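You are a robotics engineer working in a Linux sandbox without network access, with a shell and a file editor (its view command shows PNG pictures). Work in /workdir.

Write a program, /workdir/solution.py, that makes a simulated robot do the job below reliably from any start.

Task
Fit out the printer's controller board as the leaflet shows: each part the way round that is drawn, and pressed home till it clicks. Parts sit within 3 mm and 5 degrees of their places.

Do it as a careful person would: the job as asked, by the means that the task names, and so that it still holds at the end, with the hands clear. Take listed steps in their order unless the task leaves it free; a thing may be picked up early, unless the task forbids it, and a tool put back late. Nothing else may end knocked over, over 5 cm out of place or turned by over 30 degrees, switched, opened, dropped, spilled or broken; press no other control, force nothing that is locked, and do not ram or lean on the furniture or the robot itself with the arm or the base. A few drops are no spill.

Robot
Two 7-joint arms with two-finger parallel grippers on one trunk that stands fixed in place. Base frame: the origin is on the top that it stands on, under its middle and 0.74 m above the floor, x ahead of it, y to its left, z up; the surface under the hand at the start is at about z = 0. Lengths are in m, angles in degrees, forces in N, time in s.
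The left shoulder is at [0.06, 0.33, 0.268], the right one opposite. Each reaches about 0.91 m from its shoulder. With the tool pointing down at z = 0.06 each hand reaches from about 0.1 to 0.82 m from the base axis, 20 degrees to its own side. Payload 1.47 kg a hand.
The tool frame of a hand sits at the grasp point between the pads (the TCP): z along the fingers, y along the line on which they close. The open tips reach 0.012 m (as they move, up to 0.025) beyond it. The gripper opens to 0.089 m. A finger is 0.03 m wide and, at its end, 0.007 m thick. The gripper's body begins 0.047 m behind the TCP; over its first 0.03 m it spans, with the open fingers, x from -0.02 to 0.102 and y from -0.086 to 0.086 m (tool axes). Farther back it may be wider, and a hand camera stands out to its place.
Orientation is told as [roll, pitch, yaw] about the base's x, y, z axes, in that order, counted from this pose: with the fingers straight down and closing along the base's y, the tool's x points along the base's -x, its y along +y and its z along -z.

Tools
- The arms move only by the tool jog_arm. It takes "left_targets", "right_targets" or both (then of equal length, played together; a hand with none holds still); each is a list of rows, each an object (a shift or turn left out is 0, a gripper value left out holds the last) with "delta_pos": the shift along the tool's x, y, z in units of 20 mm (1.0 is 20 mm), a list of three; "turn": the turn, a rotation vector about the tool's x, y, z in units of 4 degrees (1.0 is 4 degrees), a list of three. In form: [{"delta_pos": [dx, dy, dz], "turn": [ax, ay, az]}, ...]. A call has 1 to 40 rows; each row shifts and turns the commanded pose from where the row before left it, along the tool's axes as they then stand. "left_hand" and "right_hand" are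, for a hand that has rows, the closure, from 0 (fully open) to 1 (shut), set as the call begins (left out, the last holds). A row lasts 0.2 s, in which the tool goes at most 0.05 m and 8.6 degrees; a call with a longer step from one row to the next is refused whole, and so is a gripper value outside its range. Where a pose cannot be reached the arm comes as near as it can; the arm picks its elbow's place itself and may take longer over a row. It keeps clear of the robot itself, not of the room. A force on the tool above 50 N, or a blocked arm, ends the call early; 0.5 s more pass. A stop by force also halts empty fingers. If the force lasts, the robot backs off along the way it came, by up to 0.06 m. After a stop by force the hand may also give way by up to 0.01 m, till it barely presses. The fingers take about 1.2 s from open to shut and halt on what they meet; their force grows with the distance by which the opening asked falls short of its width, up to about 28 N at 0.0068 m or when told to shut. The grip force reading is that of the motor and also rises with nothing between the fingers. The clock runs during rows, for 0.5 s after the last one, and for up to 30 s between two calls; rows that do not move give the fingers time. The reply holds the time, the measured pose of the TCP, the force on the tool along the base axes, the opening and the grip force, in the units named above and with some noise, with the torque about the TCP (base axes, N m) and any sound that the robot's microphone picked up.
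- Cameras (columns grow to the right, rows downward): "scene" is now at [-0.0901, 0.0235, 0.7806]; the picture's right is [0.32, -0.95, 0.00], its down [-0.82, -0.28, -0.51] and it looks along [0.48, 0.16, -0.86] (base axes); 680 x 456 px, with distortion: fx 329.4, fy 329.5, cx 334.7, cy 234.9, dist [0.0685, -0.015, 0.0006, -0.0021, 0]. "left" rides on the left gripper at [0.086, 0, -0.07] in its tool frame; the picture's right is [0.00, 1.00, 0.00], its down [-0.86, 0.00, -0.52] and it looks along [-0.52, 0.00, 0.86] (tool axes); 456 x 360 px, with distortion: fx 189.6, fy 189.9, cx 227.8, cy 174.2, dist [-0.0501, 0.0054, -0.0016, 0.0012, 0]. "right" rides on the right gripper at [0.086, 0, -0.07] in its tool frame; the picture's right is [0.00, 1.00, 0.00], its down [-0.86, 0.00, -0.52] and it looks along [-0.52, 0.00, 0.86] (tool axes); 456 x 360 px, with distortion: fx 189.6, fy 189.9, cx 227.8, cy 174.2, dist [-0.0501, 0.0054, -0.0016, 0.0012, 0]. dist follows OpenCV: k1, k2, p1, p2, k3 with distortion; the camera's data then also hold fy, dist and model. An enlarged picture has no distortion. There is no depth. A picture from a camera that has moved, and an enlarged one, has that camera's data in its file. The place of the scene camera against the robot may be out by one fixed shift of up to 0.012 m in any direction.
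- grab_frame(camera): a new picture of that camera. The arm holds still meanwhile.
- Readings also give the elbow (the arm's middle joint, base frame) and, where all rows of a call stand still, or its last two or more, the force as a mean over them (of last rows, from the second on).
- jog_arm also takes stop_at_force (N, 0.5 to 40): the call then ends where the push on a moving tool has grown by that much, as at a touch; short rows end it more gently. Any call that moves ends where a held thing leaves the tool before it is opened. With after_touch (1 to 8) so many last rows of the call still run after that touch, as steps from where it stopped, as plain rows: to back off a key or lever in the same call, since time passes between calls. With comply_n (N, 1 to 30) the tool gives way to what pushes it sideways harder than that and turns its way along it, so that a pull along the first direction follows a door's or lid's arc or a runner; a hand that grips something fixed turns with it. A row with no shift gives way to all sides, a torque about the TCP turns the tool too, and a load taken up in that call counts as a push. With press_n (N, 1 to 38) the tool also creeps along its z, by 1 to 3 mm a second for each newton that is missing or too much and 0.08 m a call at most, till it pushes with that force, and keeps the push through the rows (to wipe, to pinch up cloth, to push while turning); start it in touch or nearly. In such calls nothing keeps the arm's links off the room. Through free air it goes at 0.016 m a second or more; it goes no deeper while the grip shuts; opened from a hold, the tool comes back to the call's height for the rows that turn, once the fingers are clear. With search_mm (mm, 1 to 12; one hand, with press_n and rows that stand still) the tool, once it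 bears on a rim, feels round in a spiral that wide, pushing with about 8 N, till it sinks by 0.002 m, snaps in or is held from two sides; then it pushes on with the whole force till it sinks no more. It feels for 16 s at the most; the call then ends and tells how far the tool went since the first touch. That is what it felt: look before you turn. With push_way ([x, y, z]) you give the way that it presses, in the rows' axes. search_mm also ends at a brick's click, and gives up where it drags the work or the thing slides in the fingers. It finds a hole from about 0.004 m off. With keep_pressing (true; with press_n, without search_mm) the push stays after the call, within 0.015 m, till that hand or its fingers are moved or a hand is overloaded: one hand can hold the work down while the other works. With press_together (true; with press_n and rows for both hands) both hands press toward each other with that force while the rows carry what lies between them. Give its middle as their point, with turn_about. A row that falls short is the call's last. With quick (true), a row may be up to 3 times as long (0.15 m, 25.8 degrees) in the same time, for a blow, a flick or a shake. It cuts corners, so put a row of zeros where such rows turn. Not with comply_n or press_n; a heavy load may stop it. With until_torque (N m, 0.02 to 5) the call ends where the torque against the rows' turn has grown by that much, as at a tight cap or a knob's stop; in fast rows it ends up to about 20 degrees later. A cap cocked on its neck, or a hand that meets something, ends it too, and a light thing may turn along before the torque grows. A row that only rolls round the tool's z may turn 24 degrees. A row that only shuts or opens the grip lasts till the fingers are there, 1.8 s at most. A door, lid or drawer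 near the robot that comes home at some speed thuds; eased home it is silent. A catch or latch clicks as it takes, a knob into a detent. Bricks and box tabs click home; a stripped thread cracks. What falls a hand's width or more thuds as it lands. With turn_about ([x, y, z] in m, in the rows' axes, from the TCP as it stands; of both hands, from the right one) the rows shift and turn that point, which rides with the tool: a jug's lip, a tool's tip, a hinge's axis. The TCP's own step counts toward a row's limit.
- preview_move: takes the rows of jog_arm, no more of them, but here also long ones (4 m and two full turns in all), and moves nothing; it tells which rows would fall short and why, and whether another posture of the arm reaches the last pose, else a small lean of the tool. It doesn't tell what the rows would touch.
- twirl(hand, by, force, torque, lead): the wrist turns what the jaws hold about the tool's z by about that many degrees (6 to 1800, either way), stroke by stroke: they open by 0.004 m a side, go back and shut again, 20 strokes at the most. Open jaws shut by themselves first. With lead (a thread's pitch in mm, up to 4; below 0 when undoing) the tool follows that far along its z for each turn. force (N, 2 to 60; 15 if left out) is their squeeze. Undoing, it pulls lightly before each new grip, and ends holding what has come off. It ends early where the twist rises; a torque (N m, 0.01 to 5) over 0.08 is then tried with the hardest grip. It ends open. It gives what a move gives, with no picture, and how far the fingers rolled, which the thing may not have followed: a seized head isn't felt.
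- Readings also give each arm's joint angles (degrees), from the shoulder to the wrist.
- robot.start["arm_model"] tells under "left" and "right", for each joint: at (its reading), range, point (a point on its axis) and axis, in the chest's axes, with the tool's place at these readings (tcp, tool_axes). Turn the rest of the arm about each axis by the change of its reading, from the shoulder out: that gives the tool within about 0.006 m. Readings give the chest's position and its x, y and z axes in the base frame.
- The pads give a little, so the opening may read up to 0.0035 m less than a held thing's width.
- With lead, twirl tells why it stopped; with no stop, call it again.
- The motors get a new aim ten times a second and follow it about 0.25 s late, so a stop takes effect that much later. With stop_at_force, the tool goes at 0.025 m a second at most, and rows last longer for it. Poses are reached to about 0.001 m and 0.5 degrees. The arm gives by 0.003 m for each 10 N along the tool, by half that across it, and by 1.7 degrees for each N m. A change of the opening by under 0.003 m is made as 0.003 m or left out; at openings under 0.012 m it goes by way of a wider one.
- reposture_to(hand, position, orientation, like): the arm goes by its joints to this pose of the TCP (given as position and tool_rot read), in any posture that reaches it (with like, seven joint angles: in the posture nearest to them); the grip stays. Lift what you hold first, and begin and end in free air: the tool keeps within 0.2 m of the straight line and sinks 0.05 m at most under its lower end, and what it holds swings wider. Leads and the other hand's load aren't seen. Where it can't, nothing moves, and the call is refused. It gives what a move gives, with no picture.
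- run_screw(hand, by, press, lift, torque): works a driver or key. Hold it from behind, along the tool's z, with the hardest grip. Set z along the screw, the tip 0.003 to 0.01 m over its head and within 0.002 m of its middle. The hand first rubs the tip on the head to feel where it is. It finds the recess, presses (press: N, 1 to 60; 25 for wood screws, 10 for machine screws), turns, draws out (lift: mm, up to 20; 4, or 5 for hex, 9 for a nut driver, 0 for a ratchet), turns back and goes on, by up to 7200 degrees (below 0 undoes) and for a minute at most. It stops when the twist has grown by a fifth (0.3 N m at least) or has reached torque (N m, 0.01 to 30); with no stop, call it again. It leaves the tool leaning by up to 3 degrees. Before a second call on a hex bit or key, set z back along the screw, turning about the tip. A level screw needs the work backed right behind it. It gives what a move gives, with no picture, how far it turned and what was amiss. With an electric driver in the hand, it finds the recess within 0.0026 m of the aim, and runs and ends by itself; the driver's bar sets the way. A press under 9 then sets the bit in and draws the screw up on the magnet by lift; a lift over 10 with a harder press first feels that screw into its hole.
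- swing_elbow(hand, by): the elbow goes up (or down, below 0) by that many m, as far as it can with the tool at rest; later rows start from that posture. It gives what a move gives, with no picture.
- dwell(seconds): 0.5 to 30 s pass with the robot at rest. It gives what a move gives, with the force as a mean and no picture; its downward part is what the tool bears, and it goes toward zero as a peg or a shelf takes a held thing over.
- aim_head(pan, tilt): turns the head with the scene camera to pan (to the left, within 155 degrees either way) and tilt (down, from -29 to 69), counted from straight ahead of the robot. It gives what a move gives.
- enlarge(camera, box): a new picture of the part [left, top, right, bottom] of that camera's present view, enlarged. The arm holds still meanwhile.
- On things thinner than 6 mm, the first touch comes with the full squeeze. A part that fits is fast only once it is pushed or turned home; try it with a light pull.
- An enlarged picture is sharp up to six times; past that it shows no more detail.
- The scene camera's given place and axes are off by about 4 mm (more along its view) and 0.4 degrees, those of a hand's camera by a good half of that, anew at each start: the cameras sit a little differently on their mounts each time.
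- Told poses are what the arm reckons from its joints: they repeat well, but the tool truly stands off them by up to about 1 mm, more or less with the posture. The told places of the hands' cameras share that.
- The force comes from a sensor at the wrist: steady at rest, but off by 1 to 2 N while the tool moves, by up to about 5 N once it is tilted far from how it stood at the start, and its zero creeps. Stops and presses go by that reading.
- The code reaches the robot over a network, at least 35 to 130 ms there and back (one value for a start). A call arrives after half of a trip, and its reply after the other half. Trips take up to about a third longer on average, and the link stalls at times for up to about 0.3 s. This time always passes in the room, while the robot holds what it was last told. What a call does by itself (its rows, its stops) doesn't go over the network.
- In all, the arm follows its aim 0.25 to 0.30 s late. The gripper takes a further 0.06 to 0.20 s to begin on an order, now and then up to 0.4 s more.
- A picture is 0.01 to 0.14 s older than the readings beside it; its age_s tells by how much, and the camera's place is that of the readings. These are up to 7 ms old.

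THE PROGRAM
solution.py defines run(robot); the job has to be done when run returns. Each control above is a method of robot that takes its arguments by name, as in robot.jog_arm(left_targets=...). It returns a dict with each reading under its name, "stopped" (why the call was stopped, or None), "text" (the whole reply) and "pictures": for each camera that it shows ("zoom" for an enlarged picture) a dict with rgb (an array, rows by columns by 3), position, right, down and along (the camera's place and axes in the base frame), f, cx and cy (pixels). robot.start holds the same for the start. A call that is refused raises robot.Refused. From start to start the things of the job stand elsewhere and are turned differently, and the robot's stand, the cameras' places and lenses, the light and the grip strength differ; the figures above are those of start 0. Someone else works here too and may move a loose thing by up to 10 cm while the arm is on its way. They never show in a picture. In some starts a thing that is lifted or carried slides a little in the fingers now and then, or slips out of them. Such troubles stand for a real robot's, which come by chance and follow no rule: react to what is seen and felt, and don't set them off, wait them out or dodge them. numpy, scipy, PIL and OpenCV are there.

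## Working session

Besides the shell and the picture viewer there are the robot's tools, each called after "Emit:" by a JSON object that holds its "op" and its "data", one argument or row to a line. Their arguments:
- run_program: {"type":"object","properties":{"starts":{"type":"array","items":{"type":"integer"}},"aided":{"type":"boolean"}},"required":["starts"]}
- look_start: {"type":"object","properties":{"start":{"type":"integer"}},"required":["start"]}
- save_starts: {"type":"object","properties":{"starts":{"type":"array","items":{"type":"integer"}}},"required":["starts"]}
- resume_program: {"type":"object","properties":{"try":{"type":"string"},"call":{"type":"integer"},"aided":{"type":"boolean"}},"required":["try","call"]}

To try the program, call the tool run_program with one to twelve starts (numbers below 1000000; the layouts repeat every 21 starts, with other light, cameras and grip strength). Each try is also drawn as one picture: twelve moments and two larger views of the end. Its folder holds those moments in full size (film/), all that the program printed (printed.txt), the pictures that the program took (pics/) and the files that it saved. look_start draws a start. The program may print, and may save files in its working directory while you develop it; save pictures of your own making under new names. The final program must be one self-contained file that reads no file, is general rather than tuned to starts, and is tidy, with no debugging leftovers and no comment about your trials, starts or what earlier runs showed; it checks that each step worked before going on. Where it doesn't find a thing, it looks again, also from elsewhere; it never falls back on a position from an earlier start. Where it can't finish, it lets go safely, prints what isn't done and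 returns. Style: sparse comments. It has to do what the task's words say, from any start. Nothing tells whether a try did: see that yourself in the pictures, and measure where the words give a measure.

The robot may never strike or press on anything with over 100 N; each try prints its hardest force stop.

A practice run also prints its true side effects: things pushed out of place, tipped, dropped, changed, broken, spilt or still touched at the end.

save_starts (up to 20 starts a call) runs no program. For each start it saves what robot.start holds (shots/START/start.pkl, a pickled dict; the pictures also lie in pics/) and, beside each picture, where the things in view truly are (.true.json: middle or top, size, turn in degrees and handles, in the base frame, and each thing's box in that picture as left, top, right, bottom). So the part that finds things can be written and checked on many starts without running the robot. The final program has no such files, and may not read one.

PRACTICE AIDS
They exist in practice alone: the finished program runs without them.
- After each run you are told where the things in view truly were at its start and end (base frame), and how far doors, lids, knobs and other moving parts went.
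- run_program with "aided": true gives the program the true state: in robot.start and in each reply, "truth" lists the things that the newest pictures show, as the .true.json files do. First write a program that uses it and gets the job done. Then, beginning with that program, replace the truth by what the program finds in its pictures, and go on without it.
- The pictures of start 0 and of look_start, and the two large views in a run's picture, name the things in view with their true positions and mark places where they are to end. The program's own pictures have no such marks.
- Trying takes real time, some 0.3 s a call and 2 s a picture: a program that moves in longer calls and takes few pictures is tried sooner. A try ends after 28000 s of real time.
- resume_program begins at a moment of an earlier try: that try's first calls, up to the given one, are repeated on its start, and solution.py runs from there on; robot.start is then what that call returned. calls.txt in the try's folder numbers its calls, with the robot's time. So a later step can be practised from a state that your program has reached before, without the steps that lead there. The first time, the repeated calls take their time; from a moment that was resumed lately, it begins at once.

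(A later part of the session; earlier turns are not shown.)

```bash
cd /workdir && ls && wc -l src/* && cat build.py && cat devhead.py
```

```text
ba.py
ba2.py
build.py
core.py
devhead.py
dv.py
fake.py
fk.sh
kin.py
lg.py
lib0.py
mosaic.py
pics
rect.py
runs
shots
showtrue.py
solution.py
src
start0
survey.py
t1.py
t10.py
t11.py
t12.py
t13.py
t14.py
t15.py
t16.py
t17.py
t18.py
t19.py
t2.py
t20.py
t21.py
t22.py
t23.py
t24.py
t25.py
t3.py
t4.py
t5.py
t6.py
t7.py
t8.py
t9.py
tmp
vs.py
x1.py
x2.py
x3.py
x4.py
x5.py
x7.py
   88 src/a_head.py
   79 src/b_kin.py
  118 src/c_shapes.py
  148 src/d_things.py
  307 src/e_vision.py
  167 src/f_space.py
  238 src/g_rig.py
  120 src/h_find.py
  198 src/i_plan.py
  106 src/j_look.py
  221 src/k_skills.py
   94 src/l_main.py
 1884 total
import glob,sys,re
src=''.join(open(f).read() for f in sorted(glob.glob('/workdir/src/*.py')))
dev=open('/workdir/devhead.py').read()
open('/workdir/core.py','w').write(src+dev)
if len(sys.argv)>1:
    if sys.argv[1]=='final':
        out=''.join(l for l in src.splitlines(True) if not l.rstrip().endswith('#D'))
    else:
        out=src+dev+''.join(open(f).read() for f in sys.argv[1:] if f!='dev')
    open('/workdir/solution.py','w').write(out)


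# ---- dev only
import pickle, time, os
_D = dict(t=0, n=0, calls=0, t0=time.time(), truth=[], k=0, v=1)
def _f(a):
    if isinstance(a, (float, np.floating)): return f'{a:.2f}'
    if isinstance(a, np.ndarray) and a.dtype.kind == 'f': return '[' + ' '.join(f'{x:.1f}' for x in a.ravel()) + ']'
    return str(a)
def note(*a, v=1):
    with open(os.environ.get('LOG', 'log.txt'), 'a') as f: print(('' if v == 1 else '    . ') + f"{_D['t']:.0f}s c{_D['calls']}", *map(_f, a), file=f)
def diff(A, B):
    E = inv(A) @ B
    return np.r_[E[:3, 3] * 1000, Rotation.from_matrix(E[:3, :3]).as_rotvec(degrees=True)]
def trace(rig, tool, args, reply):
    _D['calls'] += 1; _D['t'] = reply.get('t', _D['t']); _D['rig'] = rig
    if reply.get('truth') and reply.get('pictures'): _D['truth'] = reply['truth']
    odd = [k for k in reply if k not in _D.setdefault('keys', set(rig.robot.start) | {'stopped', 'text', 'left_mean force', 'right_mean force', 'stops so far'}) and 'stopped' not in k and 'since' not in k and 'allow' not in k and 'times' not in k]
    if reply.get('stopped') or odd: note('!', tool, str(reply.get('stopped'))[:110], {k: reply[k] for k in odd}, v=2)
def sketch(pic, items, centre=None, half=None, size=330, text=None):
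    if centre is None: centre = apply(items[0][1], items[0][0].middle)
    if half is None: half = items[0][0].radius * 1.25
    c = pic.project(centre); k = size / (2 * half / pic.pixel(centre))
    M = np.array([[k, 0, size / 2 - k * c[0]], [0, k, size / 2 - k * c[1]]])
    im = cv2.warpAffine(np.ascontiguousarray(pic.rgb[..., ::-1]), M, (size, size), flags=cv2.INTER_CUBIC)
    for sh, T in items:
        pts, uv, n, l = pic.outline(sh, T); ok = pic.shows(pts)
        for p in uv[ok] * k + M[:, 2]: cv2.circle(im, tuple(np.round(p * 16).astype(int)), 9, (255, 0, 255), -1, cv2.LINE_AA, 4)
    if text: cv2.putText(im, text, (3, 14), 0, 0.45, (0, 255, 255), 1, cv2.LINE_AA)
    return im
def show(tag, views, centre=None, half=None):
    for pic, shape, T in views:
        _D['n'] += 1
        cv2.imwrite(f"v{_D['n']:03d}_{tag.replace(' ', '_')}.jpg", sketch(pic, [(shape, T)], centre, half, text=f"{_D['n']} c{_D['calls']} {tag}"), [1, 88])
def bare(pic):
    names = {id(v.shape): k for k, v in globals().items() if isinstance(v, Kind)}; names[id(BARE_HOLDER)] = 'BARE_HOLDER'
    return dict(rgb=cv2.imencode('.png', pic.rgb)[1], f=pic.f, centre=pic.centre, T=pic.T, balls=pic.balls,
                blockers=[(names.get(id(s)) or round(float(s.bounds[3, 0, 1] - 0.00084 * 0) * 2, 4), T) for s, T in pic.blockers.values()])
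def keep(tag, pic, **more):
    pickle.dump(dict(bare(pic), **more), open(f"k{_D['calls']:04d}_{tag.replace(' ', '_')}.pkl", 'wb'))
```

```bash
cd /workdir && cat src/a_head.py src/b_kin.py src/c_shapes.py src/d_things.py
```

```text
"""Fits out the printer's controller board as its leaflet shows."""
import collections
import functools
import itertools

import cv2
import numpy as np
from scipy.spatial.transform import Rotation

MM = 0.001
X, Y, Z = np.eye(3)


# ---------------------------------------------------------------- geometry

def rot(axis, deg):
    """Rotation (or a stack of them) about the x, y or z axis, given as 0, 1 or 2."""
    a = np.radians(deg)
    c, s = np.cos(a), np.sin(a)
    i, j = (axis + 1) % 3, (axis + 2) % 3
    R = np.zeros(np.shape(a) + (3, 3))
    R[..., axis, axis] = 1
    R[..., i, i], R[..., j, j], R[..., i, j], R[..., j, i] = c, c, -s, s
    return R


def pose(R=np.eye(3), p=(0, 0, 0)):
    T = np.zeros(np.broadcast_shapes(np.shape(R)[:-2], np.shape(p)[:-1]) + (4, 4))
    T[..., :3, :3], T[..., :3, 3], T[..., 3, 3] = R, p, 1
    return T


def inv(T):
    Rt = np.swapaxes(T[..., :3, :3], -1, -2)
    return pose(Rt, -(Rt @ T[..., :3, 3:])[..., 0])


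def apply(T, pts):
    return np.asarray(pts) @ np.swapaxes(T[..., :3, :3], -1, -2) + (T[..., None, :3, 3] if T.ndim > 2 else T[:3, 3])


def shifted(T, d):
    return pose(T[..., :3, :3], T[..., :3, 3] + d)


def flat(x, y, yaw, z=0.0):
    return pose(rot(2, yaw), np.stack(np.broadcast_arrays(x, y, z), -1))


def norm(v):
    return np.sqrt(np.einsum('...i,...i', v, v))


def unit(v):
    return v / (norm(v)[..., None] + 1e-12)


def angle(Ta, Tb):
    c = ((Ta[..., :3, :3] * Tb[..., :3, :3]).sum((-1, -2)) - 1) / 2
    return np.degrees(np.arccos(np.clip(c, -1, 1)))


def gap(Ta, Tb):
    return norm(Ta[..., :3, 3] - Tb[..., :3, 3])


def heading(T):
    return np.degrees(np.arctan2(T[1, 0], T[0, 0]))


def wrap(deg):
    return (deg + 180) % 360 - 180


def between(Ta, Tb, f):
    turn = Rotation.from_matrix(Ta[:3, :3].T @ Tb[:3, :3]).as_rotvec()
    f = np.asarray(f, float)[:, None]
    return pose(Ta[:3, :3] @ Rotation.from_rotvec(f * turn).as_matrix(), Ta[:3, 3] + f * (Tb[:3, 3] - Ta[:3, 3]))


def grid(*axes):
    return np.stack(np.meshgrid(*axes, indexing='ij'), -1).reshape(-1, len(axes))


def corners(lo, hi):
    return grid(*np.transpose([lo, hi]))


# ---------------------------------------------------------------- arm kinematics

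HANDS = ('left', 'right')
SHOULDER = {'left': np.array([0.06, 0.33, 0.268]), 'right': np.array([0.06, -0.33, 0.268])}
SIGN = {'left': np.array([-1, 1, -1, 1, -1, 1, -1]), 'right': np.ones(7)}
LOW = np.array([-175, -116, -175, -3, -175, -95, -175.0])
HIGH = np.array([175, 118, 175, 181, 175, 178, 175.0])
UPPER, FORE, WRIST = np.array([[0.0525, 0, 0.293], [-0.0775, 0, 0.3425], [-0.076, 0, 0.097]])
TOOL, OPEN = 0.1498, 0.0887
DOWN = np.diag([-1.0, 1.0, -1.0])


def frames(hand, q):
    """Axes and origins of the seven links and of the tool, for one or many postures."""
    q = np.asarray(q, float) * SIGN[hand]
    R, p = np.eye(3), np.broadcast_to(SHOULDER[hand], q.shape[:-1] + (3,))
    out = []
    for i, step in enumerate((None, None, None, UPPER, FORE, None, WRIST)):
        if step is not None:
            p = p + R @ step
        R = R @ rot(1 if i % 2 else 2, q[..., i])
        out.append(pose(R, p))
    return out + [pose(R @ rot(2, 180), p + R[..., 2] * TOOL)]


def forward(hand, q):
    return frames(hand, q)[-1]


def jacobian(hand, F):
    """The tool's shift and turn for each joint's turn, given the frames."""
    axes = np.stack([f[..., :3, 1 if i % 2 else 2] * SIGN[hand][i] for i, f in enumerate(F[:7])], -1)
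    levers = F[7][..., :3, 3:] - np.stack([f[..., :3, 3] for f in F[:7]], -1)
    return np.concatenate([np.cross(axes, levers, axis=-2), axes], -2)


def postures(hand, T, rolls=np.arange(-168, 169, 4.0), margin=6):
    """All joint solutions for the tool pose T, one family for each angle of the last joint."""
    q7 = np.repeat(rolls, 2) * SIGN[hand][6]
    R6 = T[:3, :3] @ rot(2, 180 - q7)
    d = T[:3, 3] - T[:3, 2] * TOOL - R6 @ WRIST - SHOULDER[hand]
    a, b = norm(UPPER), norm(FORE)
    bend = (norm(d) ** 2 - a * a - b * b) / (2 * a * b)
    q4 = np.degrees(np.arccos(np.clip(bend, -1, 1)) + np.arctan2(UPPER[0], UPPER[2]) - np.arctan2(FORE[0], FORE[2]))
    E = rot(1, q4)
    v, d = unit(UPPER + E @ FORE), unit(d)
    dl = np.einsum('nji,nj->ni', R6, d)
    c = (v * E[:, :, 2]).sum(1) / np.hypot(dl[:, 0], dl[:, 2] + 1e-12)
    q6 = np.degrees(np.arctan2(-dl[:, 0], dl[:, 2]) + np.tile([1, -1], len(rolls)) * np.arccos(np.clip(c, -1, 1)))
    R5 = R6 @ rot(1, -q6)
    n, m = unit(np.cross(d, R5[:, :, 2])), unit(np.cross(v, E[:, :, 2]))
    R3 = np.stack([d, n, np.cross(d, n)], 2) @ np.stack([v, m, np.cross(v, m)], 1)
    spin = np.swapaxes(R3 @ E, 1, 2) @ R5
    q1, q3, q5 = np.degrees([np.arctan2(R3[:, 1, 2], R3[:, 0, 2]), np.arctan2(R3[:, 2, 1], -R3[:, 2, 0]),
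                             np.arctan2(spin[:, 1, 0], spin[:, 0, 0])])
    q2 = np.degrees(np.arccos(np.clip(R3[:, 2, 2], -1, 1)))
    q = np.stack([q1, q2, q3, q4, q5, q6, q7], 1)[(np.abs(bend) < 0.99) & (np.abs(c) < 1)]
    q = np.concatenate([q, q * [1, -1, 1, 1, 1, 1, 1] + [180, 0, 180, 0, 0, 0, 0]]) * SIGN[hand]
    q = (q - (LOW + HIGH) / 2 + 180) % 360 - 180 + (LOW + HIGH) / 2
    return q[((q > LOW + margin) & (q < HIGH - margin)).all(1)]


def follow(hand, q, path):
    """The postures along tool poses, by the least joint motion from q; None if it can't follow."""
    out = []
    for T in path:
        for _ in range(8):
            F = frames(hand, q)
            err = np.r_[T[:3, 3] - F[7][:3, 3], Rotation.from_matrix(T[:3, :3] @ F[7][:3, :3].T).as_rotvec()]
            if norm(err) < 3e-4:
                break
            J = jacobian(hand, F)
            q = q + np.degrees(J.T @ np.linalg.solve(J @ J.T + 1e-5 * np.eye(6), err))
        else:
            return None
        if (q < LOW + 2).any() or (q > HIGH - 2).any():
            return None
        out.append(q)
    return np.array(out)


# ---------------------------------------------------------------- shapes (given in mm)

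HUES = {'blue': (210, 28), 'green': (138, 28), 'orange': (23, 13), 'yellow': (50, 14), 'red': (2, 14),
        'purple': (265, 28), 'gold': (42, 16)}
COLOURS = list(HUES) + ['black', 'white', 'metal', 'lacquer']


def span(v):
    return v if isinstance(v, tuple) else (-v / 2, v / 2)


def box(colour, x, y, z, at=(0, 0), bevel=0.0):
    """A box; each extent is a centred size or (low, high). One without thickness is a marking."""
    lo, hi = np.sort([span(x), span(y), span(z)]).T + np.array([*at, 0.0])
    return colour, lo * MM, hi * MM, np.broadcast_to(bevel, 3) * MM


def disc(colour, width, z, at=(0, 0)):
    return box(colour, width, width, z, at)[:3] + (None,)


def spaced(lo, hi, step):
    n = max(1, int(round((hi - lo) / step)))
    return lo + (np.arange(n) + 0.5) * (hi - lo) / n


def box_samples(lo, hi, bevel, step):
    """Edge points (place, direction, the two normals, bevel, smooth) and surface points (place, normal, area)."""
    E, edges, faces = np.eye(3), [], []
    thin = np.flatnonzero(hi == lo)
    for a, b, c in ((0, 1, 2), (1, 2, 0), (2, 0, 1)):
        for s, t in itertools.product((-1, 1), repeat=2):
            n, m = s * E[b], t * E[c]
            if len(thin):
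                facing = E[thin[0]] * np.sign(lo[thin[0]])
                if facing @ (n + m) <= 0:
                    continue
            base, corner = (lo + hi) / 2 + (n + m) * ((hi - lo) / 2 - bevel[a]), max(bevel[b], bevel[c])
            if hi[a] - lo[a] > step / 2:
                for u in spaced(lo[a] + corner, hi[a] - corner, step):
                    edges.append([*np.where(E[a], u, base), *E[a], *(facing if len(thin) else n),
                                  *(facing if len(thin) else m), bevel[a], 0])
        us, vs = (spaced(lo[i], hi[i], max(1.5 * step, (hi - lo)[i] / 14)) for i in (b, c))
        area = (hi - lo)[b] * (hi - lo)[c] / len(us) / len(vs)
        for s, w in ((-1, lo[a]), (1, hi[a])):
            if area and not (len(thin) and s * w < 0):
                faces += [[*(w * E[a] + u * E[b] + v * E[c]), *(s * E[a]), area] for u in us for v in vs]
    return edges, faces


def disc_samples(lo, hi, step):
    r, mid, edges, faces = (hi - lo)[0] / 2, (lo + hi) / 2 * (1, 1, 0), [], []
    n = max(10, int(2 * np.pi * r / step))
    tall = hi[2] > lo[2]
    heights = spaced(lo[2], hi[2], 1.5 * step)
    for R in rot(2, np.arange(n) * 360 / n):
        out, rim = R[:, 0], mid + r * R[:, 0]
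        edges.append([*(rim + hi[2] * Z), *R[:, 1], *(out if tall else Z), *Z, 0, 0])
        if tall:
            edges.append([*(rim + lo[2] * Z), *R[:, 1], *out, *-Z, 0, 0])
            edges += [[*(mid + h * Z), *Z, *(rot(2, 180 / n) @ out), *(rot(2, -180 / n) @ out), r, 1] for h in heights]
            faces += [[*(rim + h * Z), *out, 2 * np.pi * r * (hi - lo)[2] / n / len(heights)] for h in heights]
    spots = grid(*[spaced(-r, r, min(1.5 * step, r))] * 2, [0])
    spots = spots[norm(spots) < r]
    for s, h in ((1, hi[2]), (-1, lo[2]))[:1 + tall]:
        faces += [[*(mid + p + h * Z), *(s * Z), np.pi * r * r / len(spots)] for p in spots]
    return edges, faces


class Shape:
    """A thing as boxes and discs, with points along its edges and over its surface."""

    def __init__(self, step, *solids):
        self.step = step * MM
        edges, faces, bounds = [], [], []
        for i, (colour, lo, hi, bevel) in enumerate(solids):
            e, f = disc_samples(lo, hi, self.step) if bevel is None else box_samples(lo, hi, bevel, self.step)
            edges += [row + [i] for row in e]
            faces += [row + [COLOURS.index(colour), i] for row in f]
            trim = (hi - lo) * (0.07, 0.07, 0) if bevel is None else 0.3 * np.maximum(np.roll(bevel, 1), np.roll(bevel, 2))
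            bounds.append((lo + trim, hi - trim + 1e-9))
        self.edges, self.faces, self.bounds = np.array(edges), np.array(faces), np.array(bounds)
        self.lo, self.hi = np.min([s[1] for s in solids], 0), np.max([s[2] for s in solids], 0)
        self.middle, self.radius = (self.lo + self.hi) / 2, norm(self.hi - self.lo) / 2
        self.rough = Shape(self.radius / 14 / MM, *solids) if self.radius > 20 * self.step else self

    def hides(self, pts, eye, own=None):
        """Which points (own axes) lie behind one of the solids, seen from the eye."""
        near, far = np.float32(0), np.float32(1)
        for p, ray, (lo, hi) in zip(np.float32(pts.T)[..., None], np.float32(eye - pts + 1e-12).T[..., None], np.float32(self.bounds.T)):
            a, b = (lo - p) / ray, (hi - p) / ray
            near, far = np.maximum(near, np.minimum(a, b)), np.minimum(far, np.maximum(a, b))
        hit = near <= far
        if own is not None:
            hit[np.arange(len(pts)), own.astype(int)] = False
        return hit.any(1)

    def outline(self, eye):
        """The edge points that the eye sees, and their directions."""
        e = self.edges
        view = unit(eye - e[:, :3])
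        a, b = (e[:, 6:9] * view).sum(1), (e[:, 9:12] * view).sum(1)
        keep = np.where(e[:, 13] > 0, a * b < 0, np.maximum(a, b) > 0.05)
        e, view, rim = e[keep], view[keep], (a * b < 0)[keep]
        out, side = unit(e[:, 6:9] + e[:, 9:12]), unit(np.cross(e[:, 3:6], view))
        pts = e[:, :3] + e[:, 12:13] * np.where(rim[:, None], side * np.sign((side * out).sum(1))[:, None], out)
        keep = ~self.hides(pts + 3e-5 * out, eye, e[:, 14])
        return pts[keep], e[keep, 3:6]

    def surface(self, eye):
        """The surface points that the eye sees, their apparent areas and colours."""
        f = self.faces
        facing = (f[:, 3:6] * unit(eye - f[:, :3])).sum(1)
        f, facing = f[facing > 0.05], facing[facing > 0.05]
        keep = ~self.hides(f[:, :3] + 1e-5 * f[:, 3:6], eye, f[:, 8])
        return f[keep, :3], (f[:, 6] * facing)[keep], f[keep, 7].astype(int)


# ---------------------------------------------------------------- the things of the job

def headers(gauge):
    pins = [box('gold', 0.9, 0.9, (0, 6.3), (x, (i - 3.5) * 2.54)) for x in (-gauge, gauge) for i in range(8)]
    return pins + [box('black', 2.5, 20.3, (6.3, 8.6), (x, 0)) for x in (-gauge, gauge)]


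def terminal(colour, poles):
    width = 5.08 * poles
    levers = [box('metal', 3, 2.6, (21.4, 22.2), (x, y)) for x in spaced(-width / 2, width / 2, 5.08) for y in (-4.4, 4.4)]
    return [box(colour, width - 1.3, 8, (0, 7.5), bevel=(0.6, 0.6, 0)), box(colour, width + 0.9, 14, (7.5, 21.4), bevel=0.6), *levers]


def socket(colour, at, size, top, mouth, slots=(0,)):
    return [box(colour, *size, (PCB, top), at)] + [box('black', *mouth, (top + 0.02,) * 2, (at[0] + x, at[1])) for x in slots]


def board():
    solids = [box('metal', 208, 122, (0, 29.5)), box('metal', 220, 134, (29.5, 32), bevel=(0, 0, 6)),
              box('lacquer', 212, 126, (PCB - 1.6, PCB)), box('black', 15.6, 15.6, (PCB, 43.3), (-4, -5))]
    for x in range(-56, 57, 28):
        solids += socket('black', (x, 35), (19.4, 24.3), 50.8, (3, 20.7), (-6.35, 6.35))
        solids.append(disc('metal', 6, (PCB, 48.8), (x, 55)))
    solids += socket('black', (62, -5), (21.9, 24.3), 50.8, (3, 20.7), (-7.6, 7.6))
    solids += socket('metal', (-66, -5), (29.7, 7.9), 54.5, (25.9, 4.1))
    solids += socket('orange', (-76, -43), (34.6, 13.8), 51.3, (30.9, 9.8))
    for x in (-36, -5):
        solids += socket('green', (x, -43), (19.5, 13.8), 51.3, (15.8, 9.8))
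    for x in (24, 50):
        solids += socket('black', (x, -43), (8.1, 20.9), 50.7, (3, 16.6))
    solids += socket('black', (82, -43), (16.8, 17.7), 50.7, (3, 14), (-5, 5))
    return solids + [disc('black', 6, (PCB, 86.5), (x, 35)) for x in (-88, 88)]


def bridge():
    solids = [box('orange', 198, 46, (0, 7.5), bevel=(0, 0, 7))]
    for side in (-1, 1):
        solids += [box('black', 39.7, 39.7, (7.5, 17.7), (42 * side, 0), (0, 0, 2.6)),
                   disc('yellow', 14, (17.75, 17.75), (42 * side, 0)), disc('black', 6.6, (7.52, 7.52), (88 * side, 0))]
    return solids


def leaflet():
    drawings = [(-137, 215, 75, 38), (2, 213, 75, 36), (138, 213, 75, 36), (-140, 124, 75, 36), (-14, 126, 105, 46),
                (140, 120, 70, 32), (-135, 34, 62, 28), (0, 42, 85, 36), (135, 30, 115, 42)]
    cells = [box('white', 135, 87.5, (2.05, 2.05), (x, y)) for x, y in ((-135.5, 49.5), (135.5, 49.5), (0, 137), (-135.5, 224.5), (135.5, 224.5))]
    return [box('white', 426, (0, 300), (0, 2)), box('orange', 112, 22, (2.1, 2.1), (135, 63)), *cells,
            *[box('green', w, h, (2.1, 2.1), (x, y)) for x, y, w, h in drawings]]


def holder():
    return [box('white', 144, 44, (0, 9.6)), *[box('black', 1.3, 15, (9.62, 9.62), (x, 0)) for x in (-55, -5.5)]]


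def resting(shape, up, lean=0.0, lift=0.0):
    """The pose in which that axis of the shape points up and its middle is over the origin."""
    R = {'z': np.eye(3), '-z': rot(0, 180), 'x': rot(1, -90 + lean), '-x': rot(1, 90 - lean),
         'y': rot(0, 90 - lean), '-y': rot(0, -90 + lean)}[up]
    low = min((corners(lo, hi) @ R[2]).min() for lo, hi in shape.bounds)
    return pose(R, -R @ shape.middle * (1, 1, 0) + (lift * MM - low) * Z)


class Kind:
    """A kind of thing. turns: in how many turns about its z it looks alike; ups: the axes that may point up as it lies,
    with a semicolon before the unusual ones. For the parts, in mm: seats: their places on the board, home: the height
    of their foot there, entry: the same as they first touch, tops: how far up the part the finger tips may stay to fit
    it, waist: how far up a second hand may hold it.
    """

    def __init__(self, name, shape, colour, turns, ups, lean=0.0, seats=(), home=0.0, entry=0.0, tops=(), waist=0.0):
        self.name, self.shape, self.colour, self.turns = name, shape, colour, turns
        self.usual, self.rests = ([resting(shape, up, lean * ('x' in up)) for up in some.split()]
                                  for some in (ups.split(';')[0], ups.replace(';', '')))
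        self.seats = [pose(p=np.array([x, y, home]) * MM) for x, y in seats]
        self.count, self.large = max(1, len(seats)), shape.radius > 0.05
        self.travel, self.tops, self.waist = (entry - home) * MM, np.array(tops) * MM, waist * MM
        self.alike = flat(0, 0, np.arange(turns) * 360 / turns)


PCB = 41.0
DRIVER = Kind('driver', Shape(1.3, *headers(6.35), box('purple', 15.2, 20.4, (8.6, 10.2)),
                              box('blue', 13.9, (-3.1, 9.9), (10.2, 23)), disc('metal', 4.3, (10.2, 11.9), (0, -7))),
              'blue', 1, 'x -x; z y -y -z', -3, [(x, 35) for x in range(-56, 57, 28)], 44.8, 50.8, [13.8], 10.8)
RADIO = Kind('radio', Shape(1.3, *headers(7.6), box('red', 17.9, (-16.1, 11.9), (8.6, 10.2)), box('metal', 14.6, (-4.6, 10.3), (10.2, 15.2))),
             'red', 1, 'z; x -x -z -y', 0, [(62, -5)], 44.8, 50.8, [8, 11], 9)
CARD = Kind('card', Shape(1.5, box('black', 24, 2.1, (0, 32)), box('white', 19, (-1.07, -1.07), (10, 22)),
                          box('orange', 19, (-1.07, -1.07), (22, 29))),
            'black', 1, 'y -y', 0, [(-66, -5)], 44.5, 54.5, [19], 15)
NARROW = Kind('narrow terminal', Shape(1.3, *terminal('green', 3)), 'green', 2, 'y; z x -z', 0, [(-36, -43), (-5, -43)],
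              44.3, 51.3, [14.5], 12)
WIDE = Kind('wide terminal', Shape(1.5, *terminal('orange', 6)), 'orange', 2, 'y; z x -z', 0, [(-76, -43)],
            44.3, 51.3, [14.5], 12)
FUSE = Kind('fuse', Shape(1.1, box('blue', 4, 18.5, (6.4, 16.3)), box('blue', 5.3, 19.1, (16.3, 18.6)),
                          *[box('metal', 0.8, 5.2, (0, 6.4), (0, y)) for y in (-4.6, 4.6)]),
            'blue', 2, 'x; y -z', 4, [(24, -43), (50, -43)], 44.2, 50.7, [14.3, 15.1], 12.1)
RELAY = Kind('relay', Shape(1.5, box('yellow', 15.3, 23, (6.8, 31), bevel=1), *[box('metal', 0.8, 12, (0, 6.8), (x, 0)) for x in (-5, 5)]),
             'yellow', 2, 'x; z y -z', 0, [(82, -43)], 43.7, 50.7, [19], 15.5)
PILLAR = Kind('pillar', Shape(1.2, disc('metal', 15, (0, 36)), disc('white', 15, (36.02, 36.02)), disc('black', 6.5, (36.05, 36.05))),
              'white', 12, 'z; x', 0, [(-88, 35), (88, 35)], PCB, 88, [23], 19)
BRIDGE = Kind('fan bridge', Shape(3.0, *bridge()), 'orange', 2, 'z', 0, [(0, 35)], PCB + 36, 88, [2.2])
BOARD = Kind('board', Shape(2.5, *board()), 'green', 1, 'z')
HOLDER = Kind('holder', Shape(3.0, *holder(), box('black', 24, 2.1, (9.6, 36), (46.5, 0))), 'white', 1, 'z')
BARE_HOLDER = Shape(3.0, *holder())
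LEAFLET = Kind('leaflet', Shape(16.0, *leaflet()), 'white', 1, 'z')
LEAFLET.usual = LEAFLET.rests = [pose(rot(0, 60), (0, -0.075, 0.002))]
STEPS = [DRIVER, RADIO, CARD, NARROW, WIDE, RELAY, FUSE, PILLAR, BRIDGE]
CARD_SLOT = pose(p=(0.0465, 0, 0.004))


class Thing:
    """One thing at the pose T. It moves with its base, if it has one. A vague one has only been seen from afar."""

    def __init__(self, kind, T, base=None, vague=False):
        self.kind, self.shape = kind, BARE_HOLDER if kind is HOLDER else kind.shape
        self.base, self.vague, self.misses = base, vague, 0
        self.T = T

    @property
    def T(self):
        return self.base.T @ self.own if self.base else self.own

    @T.setter
    def T(self, T):
        self.own = inv(self.base.T) @ T if self.base else T

    def rebase(self, base):
        self.base, self.T = base, self.T

    @property
    def middle(self):
        return apply(self.T, self.shape.middle)


def tip_reach(width):
    """How far the finger tips stand beyond the TCP at this opening."""
    return np.sqrt(0.0549 ** 2 - ((width - 0.0176) / 2) ** 2) - 0.0296


@functools.lru_cache(64)
def fingers(width):
    tip, half, solids = tip_reach(width) / MM, width / MM / 2, []
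    for s in (-1, 1):
        solids += [box('black', 29.1, (s * half, s * (half + 1.83)), (tip - 37.6, tip - 0.6), bevel=(0, 2.8, 0)),
                   box('black', 32.1, (s * (half + 1.83), s * (half + 6.83)), (tip - 38.6, tip), bevel=(0, 3.3, 0)),
                   box('black', 17.4, (s * (half + 6.83), s * (half + 13.5)), (tip - 38.6, tip - 9.4), bevel=(0, 4, 0))]
    return Shape(1.2, *solids)
```

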